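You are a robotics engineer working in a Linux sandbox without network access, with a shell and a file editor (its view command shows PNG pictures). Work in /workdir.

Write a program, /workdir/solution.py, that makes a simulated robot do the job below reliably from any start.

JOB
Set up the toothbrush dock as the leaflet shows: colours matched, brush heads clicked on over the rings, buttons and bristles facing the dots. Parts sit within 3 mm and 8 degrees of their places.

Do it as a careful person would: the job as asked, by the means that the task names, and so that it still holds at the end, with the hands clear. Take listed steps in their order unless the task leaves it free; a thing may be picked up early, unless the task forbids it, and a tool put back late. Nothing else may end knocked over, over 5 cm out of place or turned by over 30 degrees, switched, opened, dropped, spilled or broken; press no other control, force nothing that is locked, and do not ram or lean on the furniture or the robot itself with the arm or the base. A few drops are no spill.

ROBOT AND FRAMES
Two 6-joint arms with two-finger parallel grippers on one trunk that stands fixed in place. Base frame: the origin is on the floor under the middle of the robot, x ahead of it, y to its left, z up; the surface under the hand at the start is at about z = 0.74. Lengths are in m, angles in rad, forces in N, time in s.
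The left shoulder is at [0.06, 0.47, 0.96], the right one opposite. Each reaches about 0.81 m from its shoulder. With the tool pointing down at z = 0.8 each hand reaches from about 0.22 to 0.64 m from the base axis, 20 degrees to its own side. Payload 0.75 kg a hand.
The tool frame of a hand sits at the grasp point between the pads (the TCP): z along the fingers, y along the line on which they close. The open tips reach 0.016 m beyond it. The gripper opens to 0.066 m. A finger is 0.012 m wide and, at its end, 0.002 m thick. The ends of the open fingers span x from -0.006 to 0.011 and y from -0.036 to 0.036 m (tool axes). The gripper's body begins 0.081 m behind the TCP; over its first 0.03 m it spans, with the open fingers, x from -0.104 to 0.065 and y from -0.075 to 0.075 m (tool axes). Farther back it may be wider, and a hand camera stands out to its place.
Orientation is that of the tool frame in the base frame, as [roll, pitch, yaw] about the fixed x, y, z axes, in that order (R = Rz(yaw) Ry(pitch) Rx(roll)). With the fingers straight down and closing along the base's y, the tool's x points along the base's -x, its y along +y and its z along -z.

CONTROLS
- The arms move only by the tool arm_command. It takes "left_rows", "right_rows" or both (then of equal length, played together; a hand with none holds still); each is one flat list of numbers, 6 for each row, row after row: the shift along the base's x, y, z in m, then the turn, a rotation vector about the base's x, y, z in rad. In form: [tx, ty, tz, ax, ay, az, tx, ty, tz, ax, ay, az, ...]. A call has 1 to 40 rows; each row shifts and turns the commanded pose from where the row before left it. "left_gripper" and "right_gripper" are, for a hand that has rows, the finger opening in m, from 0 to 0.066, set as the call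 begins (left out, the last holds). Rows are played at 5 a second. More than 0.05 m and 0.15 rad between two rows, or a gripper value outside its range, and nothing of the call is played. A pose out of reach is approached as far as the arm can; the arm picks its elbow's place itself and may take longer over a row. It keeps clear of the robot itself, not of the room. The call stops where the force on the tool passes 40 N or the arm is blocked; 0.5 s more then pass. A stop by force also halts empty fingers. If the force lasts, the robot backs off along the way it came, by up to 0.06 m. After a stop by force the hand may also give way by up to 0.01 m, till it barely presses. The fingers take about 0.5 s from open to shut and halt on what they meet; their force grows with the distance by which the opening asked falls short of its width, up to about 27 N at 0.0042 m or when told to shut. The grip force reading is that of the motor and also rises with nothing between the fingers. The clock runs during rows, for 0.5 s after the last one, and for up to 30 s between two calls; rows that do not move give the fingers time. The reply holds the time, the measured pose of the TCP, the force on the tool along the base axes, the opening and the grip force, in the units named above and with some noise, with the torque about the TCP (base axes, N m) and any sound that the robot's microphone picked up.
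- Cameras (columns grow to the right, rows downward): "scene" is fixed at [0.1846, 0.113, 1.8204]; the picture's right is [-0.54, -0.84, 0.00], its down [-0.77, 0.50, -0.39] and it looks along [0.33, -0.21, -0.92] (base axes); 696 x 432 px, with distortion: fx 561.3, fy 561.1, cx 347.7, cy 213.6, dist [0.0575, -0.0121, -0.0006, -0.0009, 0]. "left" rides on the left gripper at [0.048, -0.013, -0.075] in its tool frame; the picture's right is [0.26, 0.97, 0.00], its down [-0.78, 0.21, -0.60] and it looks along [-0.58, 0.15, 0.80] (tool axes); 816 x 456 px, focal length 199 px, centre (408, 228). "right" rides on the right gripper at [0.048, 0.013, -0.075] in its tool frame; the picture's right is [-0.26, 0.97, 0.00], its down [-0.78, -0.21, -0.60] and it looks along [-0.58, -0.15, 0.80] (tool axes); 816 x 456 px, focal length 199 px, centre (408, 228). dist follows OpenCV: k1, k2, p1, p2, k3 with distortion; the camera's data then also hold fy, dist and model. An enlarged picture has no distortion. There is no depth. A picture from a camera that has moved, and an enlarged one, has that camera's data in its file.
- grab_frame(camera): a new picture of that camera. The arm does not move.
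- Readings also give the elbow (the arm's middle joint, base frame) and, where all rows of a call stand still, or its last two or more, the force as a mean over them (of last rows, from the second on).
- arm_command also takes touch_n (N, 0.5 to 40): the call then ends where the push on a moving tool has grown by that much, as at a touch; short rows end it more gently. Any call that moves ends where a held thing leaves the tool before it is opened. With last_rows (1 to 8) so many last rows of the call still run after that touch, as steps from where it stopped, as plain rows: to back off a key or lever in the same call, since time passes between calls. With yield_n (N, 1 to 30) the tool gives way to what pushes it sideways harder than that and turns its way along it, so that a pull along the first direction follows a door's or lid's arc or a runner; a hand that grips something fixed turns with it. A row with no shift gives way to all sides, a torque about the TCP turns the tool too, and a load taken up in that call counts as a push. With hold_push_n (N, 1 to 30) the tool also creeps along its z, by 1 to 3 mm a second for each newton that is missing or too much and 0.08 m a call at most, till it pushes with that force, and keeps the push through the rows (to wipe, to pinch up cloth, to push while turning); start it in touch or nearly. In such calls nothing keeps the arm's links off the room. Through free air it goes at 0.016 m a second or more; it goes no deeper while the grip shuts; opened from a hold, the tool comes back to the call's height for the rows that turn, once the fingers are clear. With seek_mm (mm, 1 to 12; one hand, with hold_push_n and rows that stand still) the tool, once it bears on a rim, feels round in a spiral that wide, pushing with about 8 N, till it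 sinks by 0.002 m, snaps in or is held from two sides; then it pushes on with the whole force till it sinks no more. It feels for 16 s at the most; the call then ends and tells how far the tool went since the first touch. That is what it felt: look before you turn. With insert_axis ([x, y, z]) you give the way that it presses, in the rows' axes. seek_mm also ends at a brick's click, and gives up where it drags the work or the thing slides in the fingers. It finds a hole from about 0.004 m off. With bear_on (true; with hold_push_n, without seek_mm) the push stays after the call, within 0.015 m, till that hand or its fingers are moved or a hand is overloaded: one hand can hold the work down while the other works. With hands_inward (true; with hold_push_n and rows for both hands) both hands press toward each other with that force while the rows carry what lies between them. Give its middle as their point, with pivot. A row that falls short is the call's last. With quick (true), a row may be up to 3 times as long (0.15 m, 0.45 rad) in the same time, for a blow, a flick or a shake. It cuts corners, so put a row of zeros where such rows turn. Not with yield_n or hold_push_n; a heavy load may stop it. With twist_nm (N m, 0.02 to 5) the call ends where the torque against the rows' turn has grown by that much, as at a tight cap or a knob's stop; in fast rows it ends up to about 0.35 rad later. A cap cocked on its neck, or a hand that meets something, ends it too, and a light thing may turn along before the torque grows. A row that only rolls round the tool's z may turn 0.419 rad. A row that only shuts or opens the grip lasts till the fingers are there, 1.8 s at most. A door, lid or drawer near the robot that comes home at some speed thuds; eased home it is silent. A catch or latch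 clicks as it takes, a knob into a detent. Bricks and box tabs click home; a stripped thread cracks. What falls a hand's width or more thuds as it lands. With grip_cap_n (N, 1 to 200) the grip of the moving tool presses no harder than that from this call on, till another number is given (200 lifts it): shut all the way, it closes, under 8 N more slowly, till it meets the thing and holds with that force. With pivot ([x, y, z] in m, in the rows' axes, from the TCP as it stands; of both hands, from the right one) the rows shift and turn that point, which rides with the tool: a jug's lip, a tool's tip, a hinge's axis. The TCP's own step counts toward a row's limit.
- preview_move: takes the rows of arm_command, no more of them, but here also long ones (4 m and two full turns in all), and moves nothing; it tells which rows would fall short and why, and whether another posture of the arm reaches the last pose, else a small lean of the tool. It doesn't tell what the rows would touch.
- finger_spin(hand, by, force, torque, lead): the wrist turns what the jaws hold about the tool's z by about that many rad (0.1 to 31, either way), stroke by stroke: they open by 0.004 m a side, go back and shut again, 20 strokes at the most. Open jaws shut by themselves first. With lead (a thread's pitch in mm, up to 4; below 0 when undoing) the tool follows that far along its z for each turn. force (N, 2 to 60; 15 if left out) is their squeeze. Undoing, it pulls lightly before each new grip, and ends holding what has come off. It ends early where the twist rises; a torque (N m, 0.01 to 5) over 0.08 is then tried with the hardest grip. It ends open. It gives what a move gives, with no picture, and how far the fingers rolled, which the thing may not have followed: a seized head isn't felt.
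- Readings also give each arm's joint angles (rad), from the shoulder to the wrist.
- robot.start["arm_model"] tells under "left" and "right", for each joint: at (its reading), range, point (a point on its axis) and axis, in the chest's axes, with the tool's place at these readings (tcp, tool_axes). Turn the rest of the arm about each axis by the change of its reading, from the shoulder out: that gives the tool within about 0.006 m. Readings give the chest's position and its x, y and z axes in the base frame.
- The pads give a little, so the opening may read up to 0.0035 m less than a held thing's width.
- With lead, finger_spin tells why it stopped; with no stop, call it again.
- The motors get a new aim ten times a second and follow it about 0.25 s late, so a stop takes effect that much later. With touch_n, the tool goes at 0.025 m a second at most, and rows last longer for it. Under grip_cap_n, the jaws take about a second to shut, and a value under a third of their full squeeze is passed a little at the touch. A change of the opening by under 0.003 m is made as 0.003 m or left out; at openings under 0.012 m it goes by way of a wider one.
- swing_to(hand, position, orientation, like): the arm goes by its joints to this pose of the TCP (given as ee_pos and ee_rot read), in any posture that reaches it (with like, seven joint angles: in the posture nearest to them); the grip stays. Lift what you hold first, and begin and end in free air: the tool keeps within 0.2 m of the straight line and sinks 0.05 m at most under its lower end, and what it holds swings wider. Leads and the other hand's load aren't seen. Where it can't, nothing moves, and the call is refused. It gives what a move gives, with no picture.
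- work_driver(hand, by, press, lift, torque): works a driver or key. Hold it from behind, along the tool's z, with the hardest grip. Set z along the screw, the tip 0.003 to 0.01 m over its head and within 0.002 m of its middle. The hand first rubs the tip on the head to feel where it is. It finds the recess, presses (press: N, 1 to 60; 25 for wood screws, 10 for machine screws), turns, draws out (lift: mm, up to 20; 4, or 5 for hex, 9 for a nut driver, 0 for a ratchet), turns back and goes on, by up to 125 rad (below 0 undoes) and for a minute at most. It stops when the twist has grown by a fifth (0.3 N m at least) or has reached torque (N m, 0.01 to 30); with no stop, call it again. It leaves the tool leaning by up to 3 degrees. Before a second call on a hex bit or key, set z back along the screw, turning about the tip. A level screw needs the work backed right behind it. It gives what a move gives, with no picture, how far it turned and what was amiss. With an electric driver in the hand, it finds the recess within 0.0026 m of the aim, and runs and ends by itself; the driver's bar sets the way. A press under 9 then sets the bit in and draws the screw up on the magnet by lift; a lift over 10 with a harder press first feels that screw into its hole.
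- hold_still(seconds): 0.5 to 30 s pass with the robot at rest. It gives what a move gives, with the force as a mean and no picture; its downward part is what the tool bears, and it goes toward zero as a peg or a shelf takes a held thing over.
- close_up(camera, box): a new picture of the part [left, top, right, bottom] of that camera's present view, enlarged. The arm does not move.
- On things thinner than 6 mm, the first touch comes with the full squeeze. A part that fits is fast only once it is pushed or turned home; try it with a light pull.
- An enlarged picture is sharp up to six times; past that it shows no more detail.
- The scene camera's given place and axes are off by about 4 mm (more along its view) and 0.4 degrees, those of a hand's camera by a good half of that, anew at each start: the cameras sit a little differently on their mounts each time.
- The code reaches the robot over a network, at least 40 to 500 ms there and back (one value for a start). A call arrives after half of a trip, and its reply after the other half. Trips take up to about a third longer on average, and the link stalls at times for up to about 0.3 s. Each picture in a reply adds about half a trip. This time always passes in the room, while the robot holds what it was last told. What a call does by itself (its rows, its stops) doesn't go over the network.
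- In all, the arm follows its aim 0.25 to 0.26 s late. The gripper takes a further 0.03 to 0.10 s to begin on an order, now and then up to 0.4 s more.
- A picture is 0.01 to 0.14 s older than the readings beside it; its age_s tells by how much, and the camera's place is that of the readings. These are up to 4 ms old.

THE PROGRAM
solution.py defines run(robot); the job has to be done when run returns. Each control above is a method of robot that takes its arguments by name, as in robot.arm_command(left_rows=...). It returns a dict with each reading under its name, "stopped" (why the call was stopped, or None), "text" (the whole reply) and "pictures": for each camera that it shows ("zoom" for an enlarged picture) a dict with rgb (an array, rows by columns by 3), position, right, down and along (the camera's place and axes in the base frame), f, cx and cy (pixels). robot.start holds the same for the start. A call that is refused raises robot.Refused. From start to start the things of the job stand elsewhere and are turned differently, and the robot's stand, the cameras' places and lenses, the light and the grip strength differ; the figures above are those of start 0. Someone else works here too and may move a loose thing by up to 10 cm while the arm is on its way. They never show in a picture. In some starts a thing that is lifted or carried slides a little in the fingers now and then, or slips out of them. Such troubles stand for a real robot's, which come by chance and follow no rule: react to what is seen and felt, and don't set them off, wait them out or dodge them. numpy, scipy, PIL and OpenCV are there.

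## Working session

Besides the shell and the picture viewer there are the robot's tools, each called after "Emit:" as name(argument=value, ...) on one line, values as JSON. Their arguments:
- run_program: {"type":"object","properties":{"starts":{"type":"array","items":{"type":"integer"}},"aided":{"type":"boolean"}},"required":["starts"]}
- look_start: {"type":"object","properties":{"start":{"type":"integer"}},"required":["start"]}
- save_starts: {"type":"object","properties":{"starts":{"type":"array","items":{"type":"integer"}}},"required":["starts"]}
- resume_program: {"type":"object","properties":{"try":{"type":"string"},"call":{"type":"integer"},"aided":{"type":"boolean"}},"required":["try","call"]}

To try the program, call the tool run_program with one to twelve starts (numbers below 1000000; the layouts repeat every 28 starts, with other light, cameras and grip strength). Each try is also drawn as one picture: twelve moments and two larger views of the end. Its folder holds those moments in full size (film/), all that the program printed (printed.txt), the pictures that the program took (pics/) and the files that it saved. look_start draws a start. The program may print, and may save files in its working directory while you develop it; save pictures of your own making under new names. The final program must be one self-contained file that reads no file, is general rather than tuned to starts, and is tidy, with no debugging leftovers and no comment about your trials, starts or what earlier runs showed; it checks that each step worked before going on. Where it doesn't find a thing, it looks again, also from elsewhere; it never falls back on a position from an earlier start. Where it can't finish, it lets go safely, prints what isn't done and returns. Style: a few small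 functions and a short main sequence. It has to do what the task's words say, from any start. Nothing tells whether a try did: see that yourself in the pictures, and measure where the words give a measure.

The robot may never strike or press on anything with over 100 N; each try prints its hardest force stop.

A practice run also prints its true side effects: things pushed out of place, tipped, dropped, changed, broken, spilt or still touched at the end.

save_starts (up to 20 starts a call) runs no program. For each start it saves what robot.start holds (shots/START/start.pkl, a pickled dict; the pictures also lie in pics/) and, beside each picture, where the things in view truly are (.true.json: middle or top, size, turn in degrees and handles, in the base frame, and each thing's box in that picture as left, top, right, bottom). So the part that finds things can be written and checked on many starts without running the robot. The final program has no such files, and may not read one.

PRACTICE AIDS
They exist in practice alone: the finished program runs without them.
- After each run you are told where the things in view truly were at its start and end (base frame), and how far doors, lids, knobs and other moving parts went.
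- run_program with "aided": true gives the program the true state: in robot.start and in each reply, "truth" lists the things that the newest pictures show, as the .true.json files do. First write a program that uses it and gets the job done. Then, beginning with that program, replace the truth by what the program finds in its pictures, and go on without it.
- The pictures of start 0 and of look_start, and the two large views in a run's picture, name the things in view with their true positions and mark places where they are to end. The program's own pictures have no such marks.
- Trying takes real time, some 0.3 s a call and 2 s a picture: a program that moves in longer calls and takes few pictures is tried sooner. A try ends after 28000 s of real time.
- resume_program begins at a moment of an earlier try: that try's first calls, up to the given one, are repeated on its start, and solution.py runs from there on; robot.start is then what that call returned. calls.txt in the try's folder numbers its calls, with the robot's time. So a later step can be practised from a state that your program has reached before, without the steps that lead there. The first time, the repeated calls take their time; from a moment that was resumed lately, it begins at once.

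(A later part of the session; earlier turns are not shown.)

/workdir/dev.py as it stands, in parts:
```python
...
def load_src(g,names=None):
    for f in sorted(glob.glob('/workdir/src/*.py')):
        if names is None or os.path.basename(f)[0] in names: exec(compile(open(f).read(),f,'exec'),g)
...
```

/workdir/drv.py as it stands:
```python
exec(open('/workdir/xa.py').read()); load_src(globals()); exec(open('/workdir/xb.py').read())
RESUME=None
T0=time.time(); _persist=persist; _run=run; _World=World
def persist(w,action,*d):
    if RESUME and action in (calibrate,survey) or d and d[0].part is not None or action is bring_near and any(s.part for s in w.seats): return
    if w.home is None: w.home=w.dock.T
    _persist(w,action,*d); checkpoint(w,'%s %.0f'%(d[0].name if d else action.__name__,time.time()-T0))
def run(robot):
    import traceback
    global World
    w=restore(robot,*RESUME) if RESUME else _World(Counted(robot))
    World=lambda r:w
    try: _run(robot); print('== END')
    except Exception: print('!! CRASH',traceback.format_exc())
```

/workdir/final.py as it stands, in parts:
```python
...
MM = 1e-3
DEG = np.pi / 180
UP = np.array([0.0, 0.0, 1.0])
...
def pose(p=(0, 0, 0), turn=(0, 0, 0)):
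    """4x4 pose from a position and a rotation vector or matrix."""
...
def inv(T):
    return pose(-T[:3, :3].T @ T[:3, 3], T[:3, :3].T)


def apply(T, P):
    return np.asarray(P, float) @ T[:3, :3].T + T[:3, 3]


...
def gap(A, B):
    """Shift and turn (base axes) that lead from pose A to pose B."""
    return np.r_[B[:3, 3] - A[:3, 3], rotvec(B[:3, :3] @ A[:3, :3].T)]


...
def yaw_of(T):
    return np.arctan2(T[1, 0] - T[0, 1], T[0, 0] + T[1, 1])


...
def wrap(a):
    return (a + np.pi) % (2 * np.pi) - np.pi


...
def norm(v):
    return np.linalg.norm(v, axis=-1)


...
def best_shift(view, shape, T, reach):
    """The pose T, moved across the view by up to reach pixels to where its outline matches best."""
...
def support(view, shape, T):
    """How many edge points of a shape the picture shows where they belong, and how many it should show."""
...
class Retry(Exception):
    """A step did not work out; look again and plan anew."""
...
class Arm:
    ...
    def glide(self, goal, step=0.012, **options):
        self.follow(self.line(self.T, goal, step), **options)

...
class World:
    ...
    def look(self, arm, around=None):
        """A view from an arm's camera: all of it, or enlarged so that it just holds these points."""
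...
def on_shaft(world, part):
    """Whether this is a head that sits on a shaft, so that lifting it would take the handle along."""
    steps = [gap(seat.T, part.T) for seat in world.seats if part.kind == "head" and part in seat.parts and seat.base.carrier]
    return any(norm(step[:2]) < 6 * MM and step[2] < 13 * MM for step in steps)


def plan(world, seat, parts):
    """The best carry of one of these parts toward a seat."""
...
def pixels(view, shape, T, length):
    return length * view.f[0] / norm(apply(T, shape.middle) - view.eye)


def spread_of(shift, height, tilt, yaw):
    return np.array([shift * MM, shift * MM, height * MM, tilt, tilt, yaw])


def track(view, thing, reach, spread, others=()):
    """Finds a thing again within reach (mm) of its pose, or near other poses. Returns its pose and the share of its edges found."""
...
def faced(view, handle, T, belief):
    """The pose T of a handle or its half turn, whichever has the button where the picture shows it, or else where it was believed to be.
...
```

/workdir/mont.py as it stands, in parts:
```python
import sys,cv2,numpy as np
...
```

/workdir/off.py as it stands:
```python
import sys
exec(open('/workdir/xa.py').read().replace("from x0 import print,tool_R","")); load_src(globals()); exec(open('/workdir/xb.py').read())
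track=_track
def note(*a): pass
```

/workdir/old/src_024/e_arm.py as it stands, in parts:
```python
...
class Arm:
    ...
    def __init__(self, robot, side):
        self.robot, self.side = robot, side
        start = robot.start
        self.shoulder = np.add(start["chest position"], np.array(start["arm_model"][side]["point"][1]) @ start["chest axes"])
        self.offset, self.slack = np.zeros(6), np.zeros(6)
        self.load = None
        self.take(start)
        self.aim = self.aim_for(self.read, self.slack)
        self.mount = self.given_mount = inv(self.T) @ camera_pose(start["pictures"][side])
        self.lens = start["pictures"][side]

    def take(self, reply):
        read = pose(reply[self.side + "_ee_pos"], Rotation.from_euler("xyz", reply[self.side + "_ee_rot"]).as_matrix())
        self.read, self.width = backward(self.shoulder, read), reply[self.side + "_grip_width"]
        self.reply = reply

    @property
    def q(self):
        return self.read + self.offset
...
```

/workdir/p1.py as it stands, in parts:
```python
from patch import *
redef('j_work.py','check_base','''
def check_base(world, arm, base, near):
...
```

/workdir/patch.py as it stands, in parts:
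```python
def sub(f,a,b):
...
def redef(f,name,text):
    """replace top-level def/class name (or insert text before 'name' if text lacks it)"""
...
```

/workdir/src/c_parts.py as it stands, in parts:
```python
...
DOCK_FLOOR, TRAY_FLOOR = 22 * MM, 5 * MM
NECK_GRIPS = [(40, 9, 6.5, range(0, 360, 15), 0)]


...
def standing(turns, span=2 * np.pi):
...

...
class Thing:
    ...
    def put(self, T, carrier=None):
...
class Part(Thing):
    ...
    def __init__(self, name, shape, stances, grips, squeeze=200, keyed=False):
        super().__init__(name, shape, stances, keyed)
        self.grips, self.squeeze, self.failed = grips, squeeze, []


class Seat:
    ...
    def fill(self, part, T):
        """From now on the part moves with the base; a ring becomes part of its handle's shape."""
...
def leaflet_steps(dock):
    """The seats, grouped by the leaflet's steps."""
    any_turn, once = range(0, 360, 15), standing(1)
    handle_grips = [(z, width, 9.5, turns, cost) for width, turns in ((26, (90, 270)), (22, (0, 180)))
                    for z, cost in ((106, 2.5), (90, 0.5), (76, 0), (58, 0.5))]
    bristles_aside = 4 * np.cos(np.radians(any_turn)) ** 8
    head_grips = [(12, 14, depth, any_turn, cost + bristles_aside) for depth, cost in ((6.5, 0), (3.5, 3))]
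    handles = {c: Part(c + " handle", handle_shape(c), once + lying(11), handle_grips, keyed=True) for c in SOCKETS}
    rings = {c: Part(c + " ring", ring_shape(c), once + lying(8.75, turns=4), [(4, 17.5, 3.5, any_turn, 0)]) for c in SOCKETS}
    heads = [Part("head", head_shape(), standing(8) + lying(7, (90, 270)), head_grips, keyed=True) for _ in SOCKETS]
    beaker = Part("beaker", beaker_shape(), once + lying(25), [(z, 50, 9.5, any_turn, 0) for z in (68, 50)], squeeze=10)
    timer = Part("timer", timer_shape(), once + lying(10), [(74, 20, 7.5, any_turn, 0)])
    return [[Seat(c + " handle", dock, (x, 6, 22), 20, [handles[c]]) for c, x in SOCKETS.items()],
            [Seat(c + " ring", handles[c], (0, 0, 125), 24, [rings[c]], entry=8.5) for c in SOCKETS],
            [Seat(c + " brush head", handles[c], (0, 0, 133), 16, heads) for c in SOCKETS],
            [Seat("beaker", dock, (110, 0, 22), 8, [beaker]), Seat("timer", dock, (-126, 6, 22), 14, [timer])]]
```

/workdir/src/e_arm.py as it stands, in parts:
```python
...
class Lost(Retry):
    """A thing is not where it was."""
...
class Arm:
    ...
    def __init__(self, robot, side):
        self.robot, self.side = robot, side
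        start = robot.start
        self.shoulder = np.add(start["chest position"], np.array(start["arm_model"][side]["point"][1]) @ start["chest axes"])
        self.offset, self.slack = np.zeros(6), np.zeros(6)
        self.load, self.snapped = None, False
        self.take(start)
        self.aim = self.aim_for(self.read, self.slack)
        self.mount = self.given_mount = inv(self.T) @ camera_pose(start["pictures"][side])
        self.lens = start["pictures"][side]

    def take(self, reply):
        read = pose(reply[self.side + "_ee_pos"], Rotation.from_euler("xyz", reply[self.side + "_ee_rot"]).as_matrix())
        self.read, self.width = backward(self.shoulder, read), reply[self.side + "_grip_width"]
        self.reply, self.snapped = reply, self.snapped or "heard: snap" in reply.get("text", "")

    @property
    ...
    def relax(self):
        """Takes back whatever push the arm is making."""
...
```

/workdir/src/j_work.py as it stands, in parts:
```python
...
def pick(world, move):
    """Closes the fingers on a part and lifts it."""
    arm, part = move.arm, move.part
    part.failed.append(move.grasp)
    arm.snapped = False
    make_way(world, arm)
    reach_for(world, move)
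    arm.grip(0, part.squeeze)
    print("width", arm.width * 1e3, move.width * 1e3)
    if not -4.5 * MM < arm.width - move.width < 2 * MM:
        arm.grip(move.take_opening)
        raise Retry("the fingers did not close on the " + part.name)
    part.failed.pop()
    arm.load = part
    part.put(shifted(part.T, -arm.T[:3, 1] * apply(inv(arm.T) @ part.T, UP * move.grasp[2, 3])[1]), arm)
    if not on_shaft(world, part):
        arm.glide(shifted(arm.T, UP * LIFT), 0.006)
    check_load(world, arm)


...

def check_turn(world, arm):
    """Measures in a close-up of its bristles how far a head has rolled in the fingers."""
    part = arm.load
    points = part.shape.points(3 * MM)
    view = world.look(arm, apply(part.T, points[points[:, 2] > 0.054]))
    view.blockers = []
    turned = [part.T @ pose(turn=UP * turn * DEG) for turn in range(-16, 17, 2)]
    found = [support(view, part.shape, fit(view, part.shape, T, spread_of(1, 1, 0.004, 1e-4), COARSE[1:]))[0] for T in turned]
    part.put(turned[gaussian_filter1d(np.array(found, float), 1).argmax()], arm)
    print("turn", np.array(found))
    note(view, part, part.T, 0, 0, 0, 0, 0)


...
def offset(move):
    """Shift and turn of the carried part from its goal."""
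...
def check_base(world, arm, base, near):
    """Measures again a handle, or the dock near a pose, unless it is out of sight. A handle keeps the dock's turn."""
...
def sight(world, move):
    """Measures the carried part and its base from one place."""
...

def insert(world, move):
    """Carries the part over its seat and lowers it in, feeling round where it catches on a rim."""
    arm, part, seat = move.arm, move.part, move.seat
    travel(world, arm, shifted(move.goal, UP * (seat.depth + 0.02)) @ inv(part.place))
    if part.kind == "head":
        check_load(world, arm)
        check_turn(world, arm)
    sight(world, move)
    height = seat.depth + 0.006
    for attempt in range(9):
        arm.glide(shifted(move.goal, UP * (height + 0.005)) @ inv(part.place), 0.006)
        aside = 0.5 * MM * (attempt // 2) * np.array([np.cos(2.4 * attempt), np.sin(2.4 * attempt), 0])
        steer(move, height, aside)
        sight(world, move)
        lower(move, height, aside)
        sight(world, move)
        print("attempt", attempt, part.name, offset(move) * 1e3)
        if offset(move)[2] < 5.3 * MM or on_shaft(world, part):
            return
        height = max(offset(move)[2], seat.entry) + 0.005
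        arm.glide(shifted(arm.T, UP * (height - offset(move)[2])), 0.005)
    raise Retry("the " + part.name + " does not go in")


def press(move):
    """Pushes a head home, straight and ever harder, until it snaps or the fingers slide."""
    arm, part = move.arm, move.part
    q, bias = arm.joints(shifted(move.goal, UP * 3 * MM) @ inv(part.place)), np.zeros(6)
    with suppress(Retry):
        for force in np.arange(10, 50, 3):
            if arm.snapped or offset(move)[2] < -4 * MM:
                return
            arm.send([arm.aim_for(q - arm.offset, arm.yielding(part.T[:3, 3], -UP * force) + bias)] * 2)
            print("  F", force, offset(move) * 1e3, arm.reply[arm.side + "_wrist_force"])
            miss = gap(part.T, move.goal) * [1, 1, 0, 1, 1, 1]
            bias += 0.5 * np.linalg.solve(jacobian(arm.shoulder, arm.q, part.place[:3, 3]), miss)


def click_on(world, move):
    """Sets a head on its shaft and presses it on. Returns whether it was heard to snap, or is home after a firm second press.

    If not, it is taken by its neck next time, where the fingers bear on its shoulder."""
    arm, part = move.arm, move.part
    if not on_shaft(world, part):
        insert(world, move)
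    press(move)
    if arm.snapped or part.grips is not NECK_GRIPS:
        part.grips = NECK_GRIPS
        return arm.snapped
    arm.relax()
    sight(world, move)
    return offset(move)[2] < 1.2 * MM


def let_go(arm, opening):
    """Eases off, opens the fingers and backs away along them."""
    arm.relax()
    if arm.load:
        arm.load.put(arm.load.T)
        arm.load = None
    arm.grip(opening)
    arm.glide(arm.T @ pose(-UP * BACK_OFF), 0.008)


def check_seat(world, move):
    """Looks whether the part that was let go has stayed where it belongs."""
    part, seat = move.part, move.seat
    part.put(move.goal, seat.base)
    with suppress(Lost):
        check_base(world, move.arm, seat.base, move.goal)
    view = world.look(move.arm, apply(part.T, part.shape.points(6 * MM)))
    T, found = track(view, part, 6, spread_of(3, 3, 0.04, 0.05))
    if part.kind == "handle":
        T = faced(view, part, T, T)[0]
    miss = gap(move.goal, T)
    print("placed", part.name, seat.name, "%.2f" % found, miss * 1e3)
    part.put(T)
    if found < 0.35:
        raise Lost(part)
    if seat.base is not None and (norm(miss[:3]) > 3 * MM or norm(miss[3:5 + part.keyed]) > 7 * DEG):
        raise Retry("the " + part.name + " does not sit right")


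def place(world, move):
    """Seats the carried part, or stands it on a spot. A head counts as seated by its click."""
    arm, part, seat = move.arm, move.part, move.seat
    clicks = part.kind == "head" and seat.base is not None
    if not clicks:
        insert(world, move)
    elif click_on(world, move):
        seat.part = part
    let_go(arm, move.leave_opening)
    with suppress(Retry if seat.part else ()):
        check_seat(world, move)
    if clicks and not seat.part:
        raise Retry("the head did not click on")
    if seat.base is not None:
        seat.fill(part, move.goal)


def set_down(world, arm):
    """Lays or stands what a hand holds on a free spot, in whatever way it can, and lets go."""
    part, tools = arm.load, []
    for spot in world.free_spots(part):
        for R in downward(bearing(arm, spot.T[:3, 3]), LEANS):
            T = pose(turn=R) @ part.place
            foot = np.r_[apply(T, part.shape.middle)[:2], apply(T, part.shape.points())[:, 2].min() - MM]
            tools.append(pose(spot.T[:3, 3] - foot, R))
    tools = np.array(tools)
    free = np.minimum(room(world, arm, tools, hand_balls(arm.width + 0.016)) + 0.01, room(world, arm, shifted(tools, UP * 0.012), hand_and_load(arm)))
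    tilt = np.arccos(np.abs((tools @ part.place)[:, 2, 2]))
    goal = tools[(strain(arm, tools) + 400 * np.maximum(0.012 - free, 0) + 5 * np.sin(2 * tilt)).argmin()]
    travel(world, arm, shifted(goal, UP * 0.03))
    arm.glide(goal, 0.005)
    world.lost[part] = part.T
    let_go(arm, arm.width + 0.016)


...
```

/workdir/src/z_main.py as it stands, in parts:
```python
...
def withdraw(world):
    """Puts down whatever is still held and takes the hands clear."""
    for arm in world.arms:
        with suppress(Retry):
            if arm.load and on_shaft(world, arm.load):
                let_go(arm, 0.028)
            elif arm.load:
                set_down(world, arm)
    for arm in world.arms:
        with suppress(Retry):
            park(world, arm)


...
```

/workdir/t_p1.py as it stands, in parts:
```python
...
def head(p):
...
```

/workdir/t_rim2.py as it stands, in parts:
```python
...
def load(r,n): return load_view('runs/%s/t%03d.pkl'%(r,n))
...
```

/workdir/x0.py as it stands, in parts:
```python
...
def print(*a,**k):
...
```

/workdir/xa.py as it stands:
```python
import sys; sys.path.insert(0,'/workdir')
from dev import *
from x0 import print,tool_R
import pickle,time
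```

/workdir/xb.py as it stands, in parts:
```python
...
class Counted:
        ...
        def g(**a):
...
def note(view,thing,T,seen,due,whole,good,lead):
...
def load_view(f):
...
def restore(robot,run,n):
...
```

View /workdir/v/a.png

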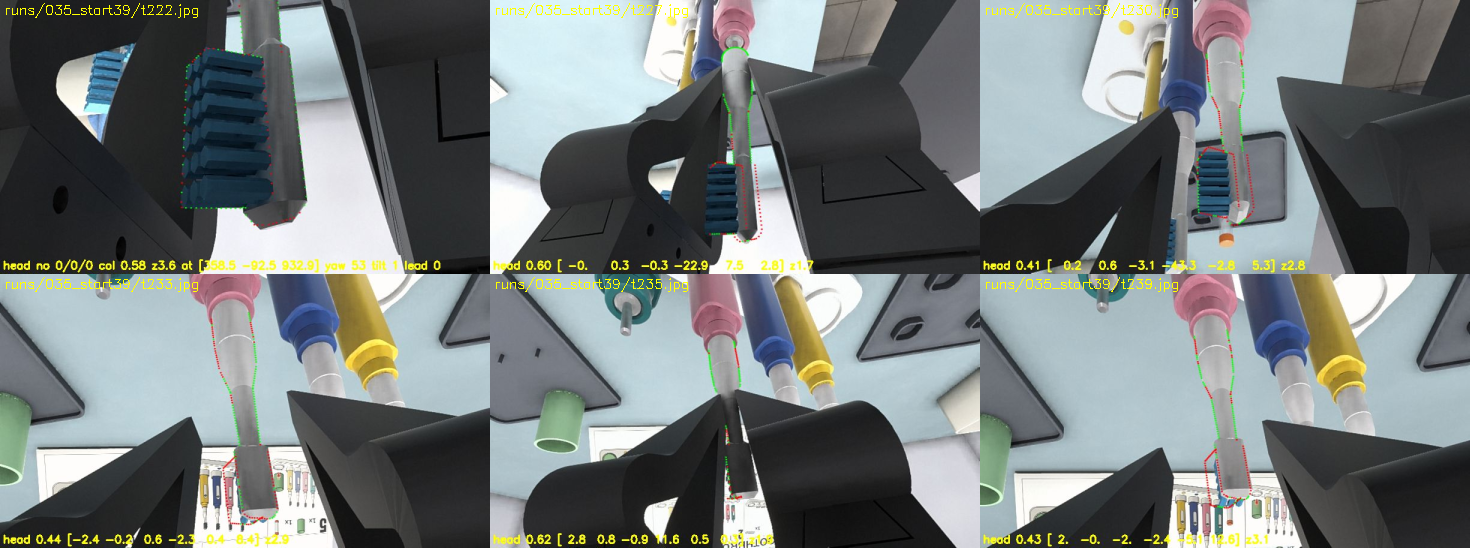

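```bash
cd /workdir && cat > t_roll3.py <<'E'
exec(open('off.py').read())
import glob,re
part=int(sys.argv[1]); rows=[]
for d in sorted(glob.glob('runs/03[345]_start*'))[part::2]:
    for l in open(d+'/out.txt'):
        m=re.match(r'  t(\d+) c\d+ head (0\.\d+|1\.00) .*dyaw (\S+)',l)
        if not m: continue
        v,th,T,T0=load_view(f'{d}/t{m[1]}.pkl')
        v.blockers=[(s,B) for s,B in v.blockers if not(getattr(s,'tag','')=='head')]
        sp=spread_of(3,3,0.04,0.03); sh=th.shape
        base=support(v,sh,T)@[2,-1]
        o=[]
        for a in (-36,-24,-12,12,24,36):
            F=fit(v,sh,T0@pose(turn=UP*a*DEG),sp,(18,)+COARSE); o.append((support(v,sh,F)@[2,-1]-base,float(m[3])-wrap(yaw_of(F)-yaw_of(T))/DEG))
        rows.append((d[5:],m[1],float(m[2]),float(m[3]),*max(o)))
pickle.dump(rows,open(f'v/rr{part}.pkl','wb'))
E
time (python3 t_roll3.py 0 & python3 t_roll3.py 1; wait); python3 - <<'E'
import pickle
rows=pickle.load(open('/workdir/v/rr0.pkl','rb'))+pickle.load(open('/workdir/v/rr1.pkl','rb'))
print(len(rows))
for r in sorted(rows):
    if (r[4]>10 and (abs(r[5])>4 or abs(r[3])>4)) or abs(r[3])>5: print(r[0],r[1],'share',r[2],'err %.0f -> %.0f lead %d'%(r[3],r[5],r[4]))
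E
```

```text
722
033_start32 237 share 0.78 err -5 -> 6 lead -10
033_start34 165 share 0.68 err 1 -> -11 lead 24
033_start34 197 share 0.83 err -3 -> -16 lead 15
033_start38 201 share 0.74 err -7 -> 4 lead 9
033_start38 202 share 0.81 err -7 -> 4 lead -5
033_start40 196 share 0.81 err -5 -> 5 lead -2
033_start40 241 share 0.58 err 2 -> -21 lead 50
033_start40 244 share 0.74 err 1 -> -23 lead 21
033_start40 246 share 0.75 err -0 -> -24 lead 15
034_start41 240 share 0.66 err 9 -> 21 lead 14
034_start41 241 share 0.62 err 9 -> -3 lead 7
034_start43 224 share 0.72 err -1 -> 11 lead 23
034_start43 226 share 0.72 err -0 -> 12 lead 12
035_start39 227 share 0.6 err 26 -> 2 lead 77
035_start39 230 share 0.41 err 24 -> -1 lead 113
035_start39 231 share 0.47 err 23 -> 9 lead 15
035_start39 232 share 0.44 err 23 -> 1 lead 97
035_start39 233 share 0.44 err 23 -> -13 lead 73
035_start39 234 share 0.44 err 22 -> 11 lead 68
035_start39 235 share 0.62 err 22 -> -2 lead 0
035_start39 236 share 0.7 err 23 -> -1 lead 7
035_start39 239 share 0.43 err 22 -> 0 lead 101
035_start48 193 share 0.54 err 1 -> 37 lead 55
035_start48 198 share 0.81 err 0 -> 12 lead 14
035_start48 207 share 0.5 err -0 -> 36 lead 88
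real	2m4.857s
user	3m54.131s
sys	0m0.620s
```

```bash
cd /workdir && python3 mont.py v/a.png 3 0.6 runs/035_start48/t193.jpg runs/035_start48/t207.jpg runs/033_start40/t241.jpg runs/033_start40/t244.jpg runs/033_start34/t165.jpg runs/034_start41/t240.jpg; grep -E "t(19[0-9]|20[0-9]) " runs/035_start48/out.txt | cut -c1-140; grep -E -A1 "t(23[5-9]|24[0-9]) " runs/034_start41/out.txt | grep -v "^--" | cut -c1-140
```

```text
  t190 c542 teal handle 0.57 [-1.1  0.4  2.  -5.   0.5 -1.2] z2.6 TRUE [-3.6  2.  -0.2] dyaw -0.1 tilt 0
  t191 c543 head 0.72 [-1.2  0.2 -1.6  0.3 13.1 -2.2] z2.7 TRUE [-2.8  3.4  0.5] dyaw 1.0 tilt 2
  t192 c545 head 0.73 [-1.1  0.1 -1.1  7.8  8.8 -4.1] z2.8 TRUE [-5.3  2.4  1.1] dyaw 0.9 tilt 0
  t193 c547 head 0.54 [0.  0.1 0.3 5.1 6.5 3.8] z2.6 TRUE [-5.5  2.5  0.7] dyaw 0.7 tilt 0
  t194 c549 head 0.74 [-0.4  0.8 -0.2 12.4 10.9  3.9] z2.0 TRUE [-5.6  2.2  1. ] dyaw 0.5 tilt 0
  t195 c556 head 0.79 [-0.6  0.9  0.  25.5 20.2 -0.7] z1.6 TRUE [-7.   3.9  0.8] dyaw -3.5 tilt 0
  t196 c558 head 0.78 [ 0.2  0.1  0.   3.3 -1.7 -2.2] z1.6 TRUE [-1.5  3.   0.8] dyaw -3.9 tilt 4
  t197 c559 head no 0/0/0 col -0.00 z4.2 at [ 581.5 -166.   933.3] yaw 121 tilt 0 lead 0 TRUE [-1.6  2.9  0.7] dyaw 0.1 tilt 4
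  t198 c560 head 0.81 [ 0.1 -0.  -0.2  1.  16.5  0.6] z1.6 TRUE [-2.6  3.   0.8] dyaw 0.1 tilt 4
  t199 c561 pink handle 0.58 [-0.9  0.6  0.1  2.   7.9 -1.1] z2.5 TRUE [-2.6  1.9  0.6] dyaw -0.1 tilt 0
  t200 c564 head 0.82 [-0.2 -0.   0.  -0.2  5.5 -0.9] z1.6 TRUE [-2.   3.4  0.6] dyaw -0.0 tilt 4
  t201 c565 pink handle 0.55 [ 0.3 -0.2 -1.  -2.1  4.3 -0. ] z2.3 TRUE [-3.1  2.   1.6] dyaw -0.2 tilt 0
  t202 c572 head 0.84 [-0.1 -0.1 -0.  -0.9  0.1 -0.2] z1.4 TRUE [-2.5  3.3  1.3] dyaw 0.3 tilt 3
  t203 c573 pink handle 0.66 [  1.8  -0.9   0.1 -15.6   1.6   0.3] z2.1 TRUE [-4.   2.8  1.5] dyaw -0.2 tilt 1
  t204 c584 pink handle 0.56 [-1.7  0.7  2.8 13.6 -0.9 -1.1] z2.6 TRUE [-3.3  2.1 -1.3] dyaw -0.1 tilt 0
  t205 c585 head 0.75 [ -0.6  -0.1  -2.4  -0.2   0.3 -28. ] z2.6 TRUE [-2.5  2.9  0.2] dyaw 0.5 tilt 1
  t206 c587 head 0.76 [-1.3 -1.1 -0.8 10.  12.6  9. ] z2.8 TRUE [-5.9  3.2  0.8] dyaw -0.0 tilt 0
  t207 c589 head 0.50 [ 0.2 -0.   0.5  2.7  3.1  4.6] z2.5 TRUE [-6.2  3.3  0.3] dyaw -0.3 tilt 0
  t208 c591 head 0.74 [-0.4  0.5 -0.8  7.3  7.  -5.7] z2.0 TRUE [-6.1  3.1  1.1] dyaw 0.0 tilt 0
  t209 c596 head 0.77 [-0.6  0.7  0.4  6.3  7.  -0.1] z1.6 TRUE [-6.1  2.8  0.4] dyaw -0.0 tilt 0
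  t235 c680 head 0.62 [  0.4   0.5  -0.4  39.3  -8.3 -19.4] z2.8 TRUE [ 0.5 -3.8  1.8] dyaw -0.1 tilt 1
placed head blue brush head 0.62 [  0.4   0.5  -0.4  39.3  -8.3 -19.4]
  t236 c682 head 0.83 [ 0.6 -2.9  0.3  4.4 -2.  11.9] z4.5 TRUE [-0.6 -0.7 -0.3] dyaw 1.2 tilt 0
  !! c683 right ['stops so far: 1, the hardest at 40 N'] None
  t237 c684 head 0.84 [ 0.3 -0.4  0.7 -0.5 -4.   3.3] z2.9 TRUE [-0.7 -0.3 -1.1] dyaw 1.0 tilt 0
  !! c685 right ['stops so far: 1, the hardest at 40 N'] None
  t238 c686 head 0.77 [-0.2 -0.1  0.3  0.3 -3.5 -1.4] z2.5 TRUE [-0.3 -0.2 -1.3] dyaw 1.1 tilt 0
  !! c687 right ['stops so far: 1, the hardest at 40 N'] None
  t239 c688 head 0.74 [  0.3  -0.   -0.4  -0.9   3.1 -12.8] z1.9 TRUE [-0.8 -0.2 -0.9] dyaw 1.9 tilt 0
pick miss [-1.   1.2 -0.8]
  t240 c692 head 0.66 [ 0.7 -0.1  0.  -8.5  7.8  2.6] z1.6 TRUE [-0.8 -1.3 -0.8] dyaw 8.8 tilt 1
  > 1.9 yellow brush head
  t241 c694 head 0.62 [ 0.2  0.  -0.   5.9 -8.7  2.2] z1.6 TRUE [ 0.1 -2.   0. ] dyaw 8.8 tilt 0
turn [28 30 27 29 35 36 40 34 35 38 37 37 55 46 42 37 34]
  t242 c695 head no 0/0/0 col 0.52 z3.3 at [473.9 -66.1 931.6] yaw -50 tilt 0 lead 0 TRUE [ 0.2 -1.9  0.4] dyaw 0.7 tilt 0
  t243 c696 head 0.76 [-0.3 -0.2  0.6  3.2 -1.2 -3.8] z1.6 TRUE [ 0.6 -1.6 -0.7] dyaw 1.0 tilt 0
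  t244 c697 yellow handle 0.62 [  0.3  -0.2   2.6   2.3  -5.8 -10.6] z3.4 TRUE [ 2.8 -0.1 -0.1] dyaw -0.6 tilt 0
  !! c698 right ['stops so far: 1, the hardest at 40 N'] None
  t245 c700 head 0.76 [ 0.1 -0.  -0.   2.2 -5.  -6.5] z1.6 TRUE [ 0.9 -1.3 -0.3] dyaw 1.0 tilt 1
  t246 c701 yellow handle 0.60 [-0.1  0.1 -0.3  0.4  0.8 -7.1] z3.1 TRUE [ 2.9 -0.1  0.2] dyaw -0.8 tilt 0
  !! c702 right ['stops so far: 1, the hardest at 40 N'] None
  t247 c709 head 0.79 [-0.  -0.1 -0.  -2.6  3.6  0.6] z1.3 TRUE [ 0.4 -1.1 -0.1] dyaw 1.4 tilt 1
  t248 c710 yellow handle 0.72 [-0.3  0.2  0.5 -4.4 19.3 -7.9] z2.7 TRUE [ 2.7  0.4 -0.3] dyaw -0.7 tilt 1
attempt 0 head [  0.8   0.7   5.8  18.7 -42.1 -10.1]
  t249 c721 yellow handle 0.61 [-1.2 -1.3 -0.5 -9.9 -6.7 -3.2] z3.5 TRUE [ 3.4 -0.   0.2] dyaw 0.0 tilt 0
  t250 c722 head 0.64 [ 0.5  1.3 -1.4 14.1 -7.  16.1] z2.8 TRUE [ 0.7 -3.2  0.6] dyaw 0.9 tilt 1
```

View /workdir/v/a.png

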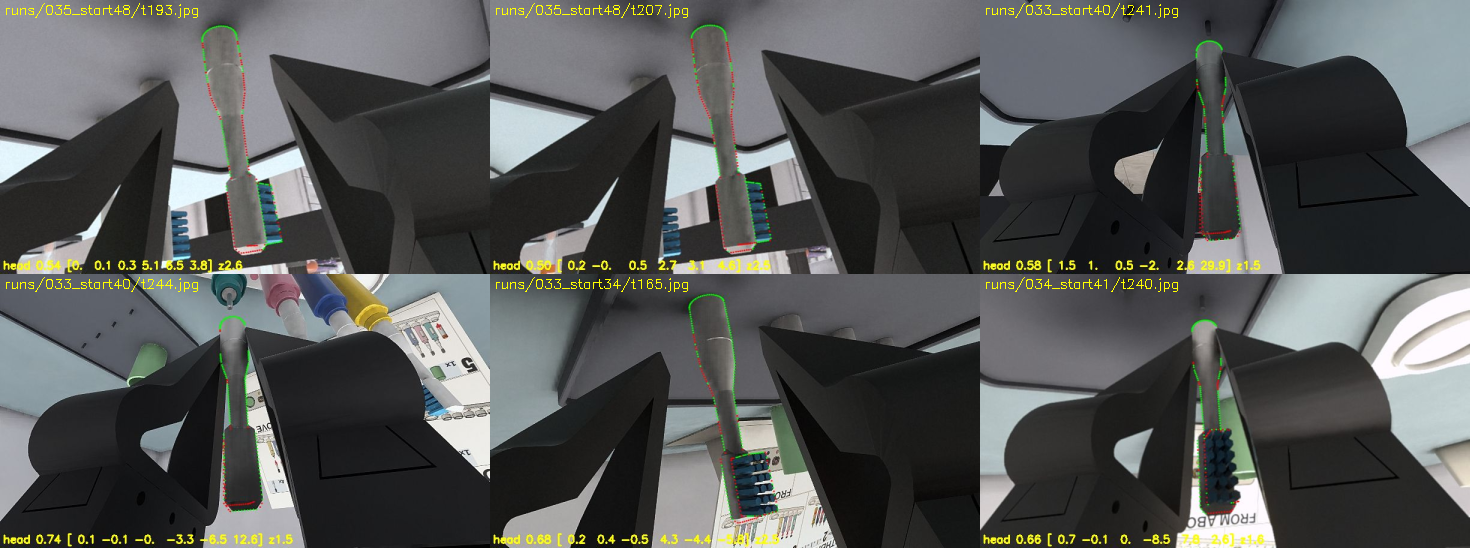

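```bash
cd /workdir && cat > t_roll.py <<'E'
exec(open('off.py').read())
import glob,re
A=np.arange(-44,45,2); rng=np.random.default_rng(int(sys.argv[1]))
def scan(v,th,T,mode):
    sh=th.shape
    f={0:lambda T:fit(v,sh,T,spread_of(1,1,0.004,1e-4),COARSE[1:]),1:lambda T:fit(v,sh,best_shift(v,sh,T,pixels(v,sh,T,2.5*MM)),spread_of(1,1,0.004,1e-4),COARSE[1:])}[mode]
    return np.array([support(v,sh,f(T@pose(turn=UP*a*DEG))) for a in A],float)
rows=[]
part=int(sys.argv[1])
for d in sorted(glob.glob('runs/03[345]_start*'))[part::2]:
    for l in open(d+'/out.txt'):
        m=re.match(r'  t(\d+) c\d+ head no 0/0/0 .*dyaw (\S+)',l)
        if not m: continue
        v,th,T,T0=load_view(f'{d}/t{m[1]}.pkl'); v.blockers=[]
        a=rng.uniform(0,6.3); P=T@pose(turn=(.025*np.cos(a),.025*np.sin(a),0))
        rows.append((d,m[1],float(m[2]),[scan(v,th,P,0),scan(v,th,P,1),scan(v,th,T,1)]))
pickle.dump(rows,open(f'v/roll{part}.pkl','wb'))
E
time (python3 t_roll.py 0 & python3 t_roll.py 1; wait); cat > t_roll2.py <<'E'
import pickle,numpy as np
from scipy.ndimage import gaussian_filter1d as g
np.set_printoptions(precision=1,suppress=True,linewidth=200)
A=np.arange(-44,45,2); R=pickle.load(open('v/roll0.pkl','rb'))+pickle.load(open('v/roll1.pkl','rb'))
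for k in range(3):
  rows=[(a,b,c,s[k]) for a,b,c,s in R]
  for name,f in (('seen',lambda s:s[:,0]),('1.5s-.5d',lambda s:1.5*s[:,0]-.5*s[:,1])):
    e=np.array([A[g(f(s),1).argmax()]-dy for _,_,dy,s in rows]); mg=np.array([g(f(s),1)[np.abs(A-dy)<6].max()-g(f(s),1)[np.abs(A-dy)>10].max() for _,_,dy,s in rows])
    print(k,name,len(e),'rms',np.sqrt(np.mean(np.clip(e,-8,8)**2)).round(2),'worst',np.sort(np.abs(e))[-6:],'margin',np.sort(mg)[:6],'prom',np.sort([g(f(s),1).max()-np.median(f(s)) for _,_,dy,s in rows])[[0,1,2,5,34]])
E
python3 t_roll2.py
```

```text
0 seen 68 rms 5.69 worst [32.6 32.7 33.7 34.5 43.1 43.7] margin [-14.2 -12.  -11.8  -8.1  -7.9  -7.3] prom [ 5.   5.1  5.2  6.4 13.7]
0 1.5s-.5d 68 rms 5.79 worst [34.5 37.6 38.6 41.9 43.1 43.7] margin [-27.3 -19.1 -17.5 -14.6 -14.2 -12.5] prom [ 6.3  7.   9.3  9.9 19.5]
1 seen 68 rms 4.84 worst [ 8.6  9.8 16.7 21.3 29.5 42.6] margin [-9.6 -4.7 -4.4 -2.5 -1.1 -0.8] prom [ 6.6  8.3  8.7  9.9 15.8]
1 1.5s-.5d 68 rms 4.79 worst [ 8.5  8.6  9.8 21.  39.7 42.6] margin [-18.4  -5.2  -4.7  -4.4  -3.4  -2.7] prom [11.6 12.2 12.6 13.6 23. ]
2 seen 68 rms 1.51 worst [2.6 2.7 2.9 3.2 3.4 3.6] margin [2.6 3.8 6.2 6.3 7.7 8.1] prom [ 7.4 11.6 14.3 17.1 28.5]
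2 1.5s-.5d 68 rms 1.48 worst [2.6 2.7 2.9 3.2 3.4 3.6] margin [ 6.6  8.9 10.1 12.6 13.1 14. ] prom [12.  18.9 22.8 27.1 40.3]
real	1m55.876s
user	3m39.253s
sys	0m0.235s
```

```bash
cd /workdir && python3 - <<'E'
s=open('t_roll.py').read()
a=s.index("    f={0:"); b=s.index("    return np.array([support")
s=s[:a]+"    f={0:lambda T:fit(v,sh,T,spread_of(.7,1,0.02,1e-4),(18,)+COARSE),1:lambda T:fit(v,sh,best_shift(v,sh,T,pixels(v,sh,T,2.5*MM)),spread_of(.7,1,0.02,1e-4),COARSE[1:],T)}[mode]\n"+s[b:]
open('t_roll.py','w').write(s)
E
time (python3 t_roll.py 0 & python3 t_roll.py 1; wait); python3 t_roll2.py
```

```text
0 seen 68 rms 2.26 worst [ 3.4  3.5  3.6  5.8 16.3 16.7] margin [-12.8  -5.6   1.8   2.9   7.4   7.9] prom [11.1 11.6 13.3 17.5 35.6]
0 1.5s-.5d 68 rms 2.23 worst [ 3.4  3.5  3.6  5.8 16.7 38.3] margin [-21.2  -4.9   3.9   7.4   8.5  13. ] prom [11.7 15.8 19.8 25.  49.5]
1 seen 68 rms 2.03 worst [ 3.3  3.4  3.9  3.9  4.1 16.7] margin [-0.8  2.   6.6  8.2  9.4  9.7] prom [ 8.3 11.9 14.8 21.2 30.1]
1 1.5s-.5d 68 rms 1.68 worst [3.  3.  3.2 3.4 3.9 3.9] margin [ 2.   4.7 10.9 11.9 14.5 14.5] prom [13.8 13.9 25.  29.1 42.8]
2 seen 68 rms 1.95 worst [ 3.1  3.4  3.5  3.5  3.6 22.7] margin [-0.2  2.3  7.1  8.1 12.6 13.2] prom [ 7.9 11.9 14.  21.3 30.7]
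2 1.5s-.5d 68 rms 1.54 worst [2.8 2.9 3.  3.1 3.4 3.6] margin [ 4.1  4.7 12.1 13.6 15.4 19.1] prom [15.5 16.  16.8 31.9 43.1]
real	2m11.571s
user	4m1.417s
sys	0m0.189s
```

```bash
cd /workdir && python3 - <<'E'
from patch import sub,redef
redef('j_work.py','check_turn','''
def check_turn(world, arm, head):
    """Measures in a close-up of its bristles how a head is turned about its axis. Returns by how much that is new."""
    shape, points, turns = head.shape, head.shape.points(4 * MM), np.arange(-44, 45, 2) * DEG
    view = world.look(arm, apply(head.T, points[points[:, 2] > 0.054]))
    view.blockers, reach = [], pixels(view, shape, head.T, 2.5 * MM)
    fits = [fit(view, shape, best_shift(view, shape, T, reach), spread_of(0.7, 1, 0.02, 1e-4), COARSE[1:], T)
            for T in head.T @ np.array([pose(turn=UP * turn) for turn in turns])]
    scores = gaussian_filter1d([support(view, shape, T) @ [1.5, -0.5] for T in fits], 1)
    turn = turns[np.argmax(scores - 10 * np.abs(turns))] * (scores.max() - np.median(scores) > 12)
    head.put(head.T @ pose(turn=UP * turn), head.carrier)
    print("turn %.0f prom %.0f top %.0f" % (turn / DEG, scores.max() - np.median(scores), scores.max()))
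    note(view, head, head.T, 0, 0, 0, 0, 0)
    return abs(turn)
''')
sub('j_work.py','''        check_turn(world, arm)
''','''        check_turn(world, arm, part)
''')
sub('j_work.py','''def press(move):''','''def line_up(world, move):
    """Turns a head on its shaft until its bristles are seen to face the dot."""
    arm, shaft = move.arm, move.seat.T
    for _ in range(4):
        if check_turn(world, arm, move.part) > 11 * DEG:
            raise Retry("the head has turned in the fingers")
        print("line up", offset(move) * 1e3)
        if abs(offset(move)[5]) < 3 * DEG:
            return
        arm.glide(shaft @ pose(turn=-UP * offset(move)[5]) @ inv(shaft) @ arm.T, 0.005, touching=True)


def press(move):''')
sub('j_work.py','''        insert(world, move)
    press(move)
''','''        insert(world, move)
    line_up(world, move)
    press(move)
''')
sub('j_work.py','''    part, tools = arm.load, []
''','''    part, tools = arm.load, []
    if on_shaft(world, part):
        return let_go(arm, 0.028)
''')
sub('z_main.py','''            if arm.load and on_shaft(world, arm.load):
                let_go(arm, 0.028)
            elif arm.load:
''','''            if arm.load:
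''')
E
ls runs/035_start39/ck*; cat > solution.py <<'E'
exec(open('/workdir/xa.py').read()); load_src(globals()); exec(open('/workdir/xb.py').read())
def tr(tag):
    print(tag,[(np.round(np.array(t['centre'])*1e3,1).tolist(),t['yaw']) for t in TRUTH if (t['name']=='brush head' or 'toothbrush handle' in t['name']) and t['centre'][1]>-.2 and t['centre'][0]<.372])
def twist(w,seat,err):
    part=seat.part; seat.part=None; part.put(part.T@pose(turn=UP*err*DEG)); part.grips=GRIPS
    move=plan(w,seat,[part]); print('>>',move.cost,move.grasp[:3,3]*1e3,np.arccos(-move.grasp[2,2])/DEG)
    pick(w,move); arm=move.arm; shaft=seat.T; tr('held')
    check_turn(w,arm,part)
    for k in range(7):
        arm.glide(shaft @ pose(turn=-UP * 4*DEG) @ inv(shaft) @ arm.T, 0.005, touching=True)
        w.look(arm); tr('tw%d %s %s'%(k,arm.reply['right_wrist_torque'],arm.snapped))
    check_turn(w,arm,part)
    let_go(arm,move.leave_opening); check_turn(w,arm,part); tr('free')
    return move
def run(robot):
    import traceback
    global GRIPS
    w=restore(robot,'035_start39',720)
    try:
        seats={s.name:s for s in w.seats}; s=seats['pink brush head']; arm=w.arms[1]; GRIPS=s.part.grips
        check_turn(w,arm,s.part); tr('first')
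        twist(w,s,0)
    except Exception: print('!! CRASH',traceback.format_exc())
E
grep -n "class Counted" -A3 xb.py >/dev/null; grep -E "checkpoint .* head" runs/035_start39/out.txt
```

```text
runs/035_start39/ck055.pkl
runs/035_start39/ck136.pkl
runs/035_start39/ck173.pkl
runs/035_start39/ck212.pkl
runs/035_start39/ck278.pkl
runs/035_start39/ck335.pkl
runs/035_start39/ck375.pkl
runs/035_start39/ck411.pkl
runs/035_start39/ck450.pkl
runs/035_start39/ck488.pkl
runs/035_start39/ck555.pkl
runs/035_start39/ck640.pkl
runs/035_start39/ck720.pkl
runs/035_start39/ck773.pkl
runs/035_start39/ck836.pkl
runs/035_start39/ck873.pkl
== checkpoint 555 yellow brush head 1300
== checkpoint 640 blue brush head 1501
== checkpoint 720 pink brush head 1702
== checkpoint 773 teal brush head 1831
```

Emit:
resume_program(try="035_start39", call=720, aided=true)

```text
start 39: the program ran to its end; ended at 1146 s after 32 calls; force stops 0; side effects: none; picture: runs/036_start39/film.png
truly, at the start (base frame, m): toothbrush dock middle [0.389, -0.06, 0.761], turned 53.0 degrees; teal toothbrush handle middle [0.437, 0.286, 0.82], turned -89.0 degrees; teal marker ring middle [0.388, -0.505, 0.744], turned 6.0 degrees; pink toothbrush handle middle [0.509, 0.177, 0.82], turned -89.0 degrees; pink marker ring middle [0.515, -0.428, 0.749], turned -159.0 degrees; blue toothbrush handle middle [0.439, 0.176, 0.82], turned -89.0 degrees; blue marker ring middle [0.413, -0.254, 0.744], turned -109.0 degrees; yellow toothbrush handle middle [0.507, 0.287, 0.82], turned -89.0 degrees; yellow marker ring middle [0.509, -0.46, 0.749], turned 108.0 degrees; rinse beaker middle [0.553, -0.339, 0.786], turned -163.0 degrees; sand timer middle [0.395, 0.239, 0.785], turned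 -33.0 degrees; brush head middle [0.457, -0.303, 0.785], turned -89.0 degrees; brush head middle [0.458, -0.347, 0.785], turned -89.0 degrees; brush head middle [0.459, -0.391, 0.785], turned -89.0 degrees; brush head middle [0.46, -0.435, 0.785], turned -89.0 degrees; brush head tray middle [0.455, -0.37, 0.749], turned -89.0 degrees
truly, at the end (base frame, m): toothbrush dock middle [0.389, -0.06, 0.761], turned 53.0 degrees; teal toothbrush handle middle [0.333, -0.125, 0.837], turned 53.0 degrees; teal marker ring middle [0.333, -0.125, 0.891], turned -46.0 degrees; pink toothbrush handle middle [0.359, -0.09, 0.837], turned 50.0 degrees; pink marker ring middle [0.359, -0.09, 0.891], turned 148.0 degrees; blue toothbrush handle middle [0.385, -0.054, 0.837], turned 54.0 degrees; blue marker ring middle [0.385, -0.054, 0.891], turned 15.0 degrees; yellow toothbrush handle middle [0.412, -0.019, 0.837], turned 54.0 degrees; yellow marker ring middle [0.412, -0.019, 0.891], turned 130.0 degrees; rinse beaker middle [0.554, -0.338, 0.786], turned -163.0 degrees; sand timer middle [0.395, 0.239, 0.785], turned -33.0 degrees; brush head middle [0.413, -0.02, 0.935], turned 54.0 degrees; brush head middle [0.387, -0.056, 0.935], turned 53.0 degrees; brush head middle [0.36, -0.092, 0.935], turned 53.0 degrees; brush head middle [0.461, -0.435, 0.785], turned -89.0 degrees; brush head tray middle [0.457, -0.369, 0.749], turned -89.0 degrees
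```

```bash
cd /workdir && cut -c1-190 runs/036_start39/out.txt
```

```text
turn 24 prom 46 top 24
  t001 c721 head no 0/0/0 col -0.00 z6.0 at [358.5 -89.4 896.3] yaw 77 tilt 0 lead 0 TRUE [ 2.3 -0.6 -1.3] dyaw -1.1 tilt 0
first [([333.0, -125.0, 837.0], 53.0), ([359.0, -90.0, 837.0], 51.0), ([361.0, -90.0, 935.0], 76.0)]
>> 2.869301175099019 [ 0.5 -0.9 21.6] 14.999999999999995
  t002 c723 head 0.79 [  1.5  -0.3  -1.9   0.9  -6.2 -11.3] z4.2 TRUE [ 1.  -0.3  0.6] dyaw -0.5 tilt 0
  t003 c725 head 0.73 [ -1.    0.2  -0.4  -3.5  19.1 -11.3] z2.9 TRUE [ 1.3 -0.7  1. ] dyaw 0.2 tilt 0
  t004 c727 head 0.70 [  0.2   0.    0.2  -2.4  -0.6 -11.8] z2.6 TRUE [ 1.1 -0.8  0.7] dyaw 0.8 tilt 0
  t005 c729 head 0.76 [ 0.  -0.4  0.4 -0.1 -6.2 -1.5] z2.0 TRUE [ 1.3 -0.5  0.4] dyaw 0.9 tilt 0
pick miss [0.1 1.9 2.1]
pick miss [-0.8  0.   0.4]
width 12.0 14.0
  t006 c732 head 0.74 [-0.3 -0.3  0.8  1.4 -3.4  5.9] z1.4 TRUE [ 1.6 -1.   0.4] dyaw 0.5 tilt 0
held [([333.0, -125.0, 837.0], 53.0), ([359.0, -90.0, 837.0], 51.0), ([361.0, -91.0, 936.0], 76.0)]
turn -2 prom 20 top 30
  t007 c733 head no 0/0/0 col -0.00 z3.4 at [359.2 -89.9 895.7] yaw 73 tilt 0 lead 0 TRUE [ 1.5 -0.2  0.3] dyaw 2.5 tilt 0
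tw0 [0.12, -0.02, 0.06] False [([333.0, -125.0, 837.0], 53.0), ([359.0, -90.0, 837.0], 49.0), ([361.0, -90.0, 936.0], 73.0)]
tw1 [0.1, -0.05, 0.1] False [([333.0, -125.0, 837.0], 53.0), ([359.0, -89.0, 837.0], 49.0), ([361.0, -89.0, 936.0], 70.0)]
  !! c738 right ['heard: snap'] None
tw2 [0.07, -0.01, 0.11] True [([333.0, -125.0, 837.0], 53.0), ([359.0, -89.0, 837.0], 49.0), ([361.0, -89.0, 936.0], 67.0)]
tw3 [0.11, -0.01, 0.06] True [([333.0, -125.0, 837.0], 53.0), ([359.0, -89.0, 837.0], 49.0), ([361.0, -88.0, 936.0], 63.0)]
tw4 [0.14, -0.01, 0.06] True [([333.0, -125.0, 837.0], 53.0), ([359.0, -89.0, 837.0], 49.0), ([361.0, -89.0, 936.0], 60.0)]
tw5 [0.12, 0.0, 0.06] True [([333.0, -125.0, 837.0], 53.0), ([359.0, -89.0, 837.0], 49.0), ([361.0, -89.0, 936.0], 56.0)]
tw6 [0.11, 0.01, 0.07] True [([333.0, -125.0, 837.0], 53.0), ([359.0, -89.0, 837.0], 49.0), ([361.0, -89.0, 936.0], 52.0)]
turn 4 prom 15 top 23
  t008 c748 head no 0/0/0 col -0.02 z3.4 at [359.8 -87.  895.7] yaw 51 tilt 2 lead 0 TRUE [ 2.5 -1.7  0.3] dyaw 1.4 tilt 1
turn 2 prom 30 top 16
  t009 c752 head no 0/0/0 col -0.04 z5.2 at [359.6 -86.8 895.7] yaw 53 tilt 2 lead 0 TRUE [ 1.7 -5.  -0.7] dyaw 0.5 tilt 2
free [([333.0, -125.0, 837.0], 53.0), ([359.0, -90.0, 837.0], 50.0), ([360.0, -92.0, 935.0], 53.0)]
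```

```bash
cd /workdir && for d in runs/03[345]_start*; do echo -n "$(grep -c 'heard: snap' $d/out.txt) "; done; echo; grep -h "heard" runs/03[1345]_start*/out.txt | sed 's/c[0-9]* //' | cut -c1-100| sort | uniq -c; python3 - <<'E'
from patch import sub,redef
sub('e_arm.py','''        self.load, self.snapped = None, False
''','''        self.load = None
''')
sub('e_arm.py','''        self.reply, self.snapped = reply, self.snapped or "heard: snap" in reply.get("text", "")
''','''        self.reply = reply
        if self.load and self.load.kind == "head" and "heard: snap" in reply["text"]:
            self.load.clicked = True
''')
sub('c_parts.py','self.grips, self.squeeze, self.failed = grips, squeeze, []','self.grips, self.squeeze, self.failed, self.clicked = grips, squeeze, [], False')
sub('j_work.py','''    arm.snapped = False
''','''    part.clicked &= on_shaft(world, part)
''')
sub('j_work.py','if arm.snapped or offset(move)[2] < -4 * MM:','if part.clicked or offset(move)[2] < -4 * MM:')
redef('j_work.py','line_up','''
def line_up(world, move):
    """Turns a head on its shaft until its bristles face the dot. While it is held by the neck, the fingers hide them."""
    arm, part, shaft = move.arm, move.part, move.seat.T
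    for _ in range(4):
        if part.grips is not NECK_GRIPS and check_turn(world, arm, part) > 11 * DEG:
            raise Retry("the head has turned in the fingers")
        print("line up", offset(move) * 1e3)
        if abs(offset(move)[5]) < 3 * DEG:
            return
        arm.glide(shaft @ pose(turn=-UP * offset(move)[5]) @ inv(shaft) @ arm.T, 0.005, touching=True)
''')
redef('j_work.py','click_on','''
def click_on(world, move):
    """Sets a head on its shaft and presses it on. It has clicked if that was heard, or if it is home after a firm second press.

    For that second press it is taken by its neck, where the fingers bear on its shoulder."""
    arm, part = move.arm, move.part
    if not on_shaft(world, part):
        insert(world, move)
    line_up(world, move)
    press(move)
    if not part.clicked and part.grips is NECK_GRIPS:
        arm.relax()
        sight(world, move)
        part.clicked |= offset(move)[2] < 1.2 * MM
    part.grips = COLLAR_GRIPS if part.clicked else NECK_GRIPS
''')
redef('j_work.py','check_seat','''
def check_seat(world, move):
    """Looks whether the part that was let go has stayed where it belongs. A head that has clicked can only be turned wrongly."""
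    arm, part, seat = move.arm, move.part, move.seat
    part.put(move.goal, seat.base)
    with suppress(Lost):
        check_base(world, arm, seat.base, move.goal)
    view = world.look(arm, apply(part.T, part.shape.points(6 * MM)))
    T, found = track(view, part, 6, spread_of(2, 3, 0.01, 0.005) if on_shaft(world, part) else spread_of(3, 3, 0.04, 0.05))
    part.put(part.T if found < 0.35 else faced(view, part, T, T)[0] if part.kind == "handle" else T)
    if found < 0.35 and not part.clicked:
        raise Lost(part)
    if part.kind == "head":
        check_turn(world, arm, part)
    miss = gap(move.goal, part.T)
    print("placed", part.name, seat.name, "%.2f" % found, miss * 1e3)
    astray = not part.clicked and (norm(miss[:3]) > 3 * MM or norm(miss[3:5]) > 7 * DEG)
    turned = part.keyed and abs(miss[5]) > (5 + len(part.failed) / 2) * DEG
    if seat.base is not None and (astray or turned):
        part.failed.append(move.grasp)
        raise Retry("the " + part.name + " does not sit right")
''')
redef('j_work.py','place','''
def place(world, move):
    """Seats the carried part, or stands it on a spot."""
    part, seat = move.part, move.seat
    clicks = part.kind == "head" and seat.base is not None
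    (click_on if clicks else insert)(world, move)
    let_go(move.arm, move.leave_opening)
    check_seat(world, move)
    if clicks and not part.clicked:
        raise Retry("the head did not click on")
    if seat.base is not None:
        seat.fill(part, move.goal)
''')
sub('c_parts.py','''NECK_GRIPS = [(40, 9, 6.5, range(0, 360, 15), 0)]
''','''ANY_TURN = range(0, 360, 15)
BRISTLES_ASIDE = 4 * np.cos(np.radians(ANY_TURN)) ** 8
COLLAR_GRIPS = [(12, 14, 6.5, ANY_TURN, BRISTLES_ASIDE), (12, 14, 3.5, ANY_TURN, 3 + BRISTLES_ASIDE)]
NECK_GRIPS = [(40, 9, 6.5, ANY_TURN, 0)]
''')
sub('c_parts.py','''    bristles_aside = 4 * np.cos(np.radians(any_turn)) ** 8
    head_grips = [(12, 14, depth, any_turn, cost + bristles_aside) for depth, cost in ((6.5, 0), (3.5, 3))]
''','')
sub('c_parts.py','any_turn, once = range(0, 360, 15), standing(1)','once = standing(1)')
sub('c_parts.py','head_grips, keyed','COLLAR_GRIPS, keyed')
s=open('src/c_parts.py').read().replace('any_turn','ANY_TURN'); open('src/c_parts.py','w').write(s)
E
python3 build.py; grep -n "snapped" src/*.py; sed "s/^RESUME=None/RESUME=('035_start39',640)/" drv.py > solution.py
```

```text
4 4 4 4 4 4 0 3 4 4 4 4 3 4 4 4 4 4 
      3   !! left ['heard: snap'] None
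      2   !! right ['heard: snap', 'stops so far: 1, the hardest at 40 N'] None
      2   !! right ['heard: snap', 'stops so far: 1, the hardest at 43 N'] None
      2   !! right ['heard: snap', 'stops so far: 2, the hardest at 51 N'] None
     80   !! right ['heard: snap'] None
unused local proposals score
1860 lines; longest 150
```

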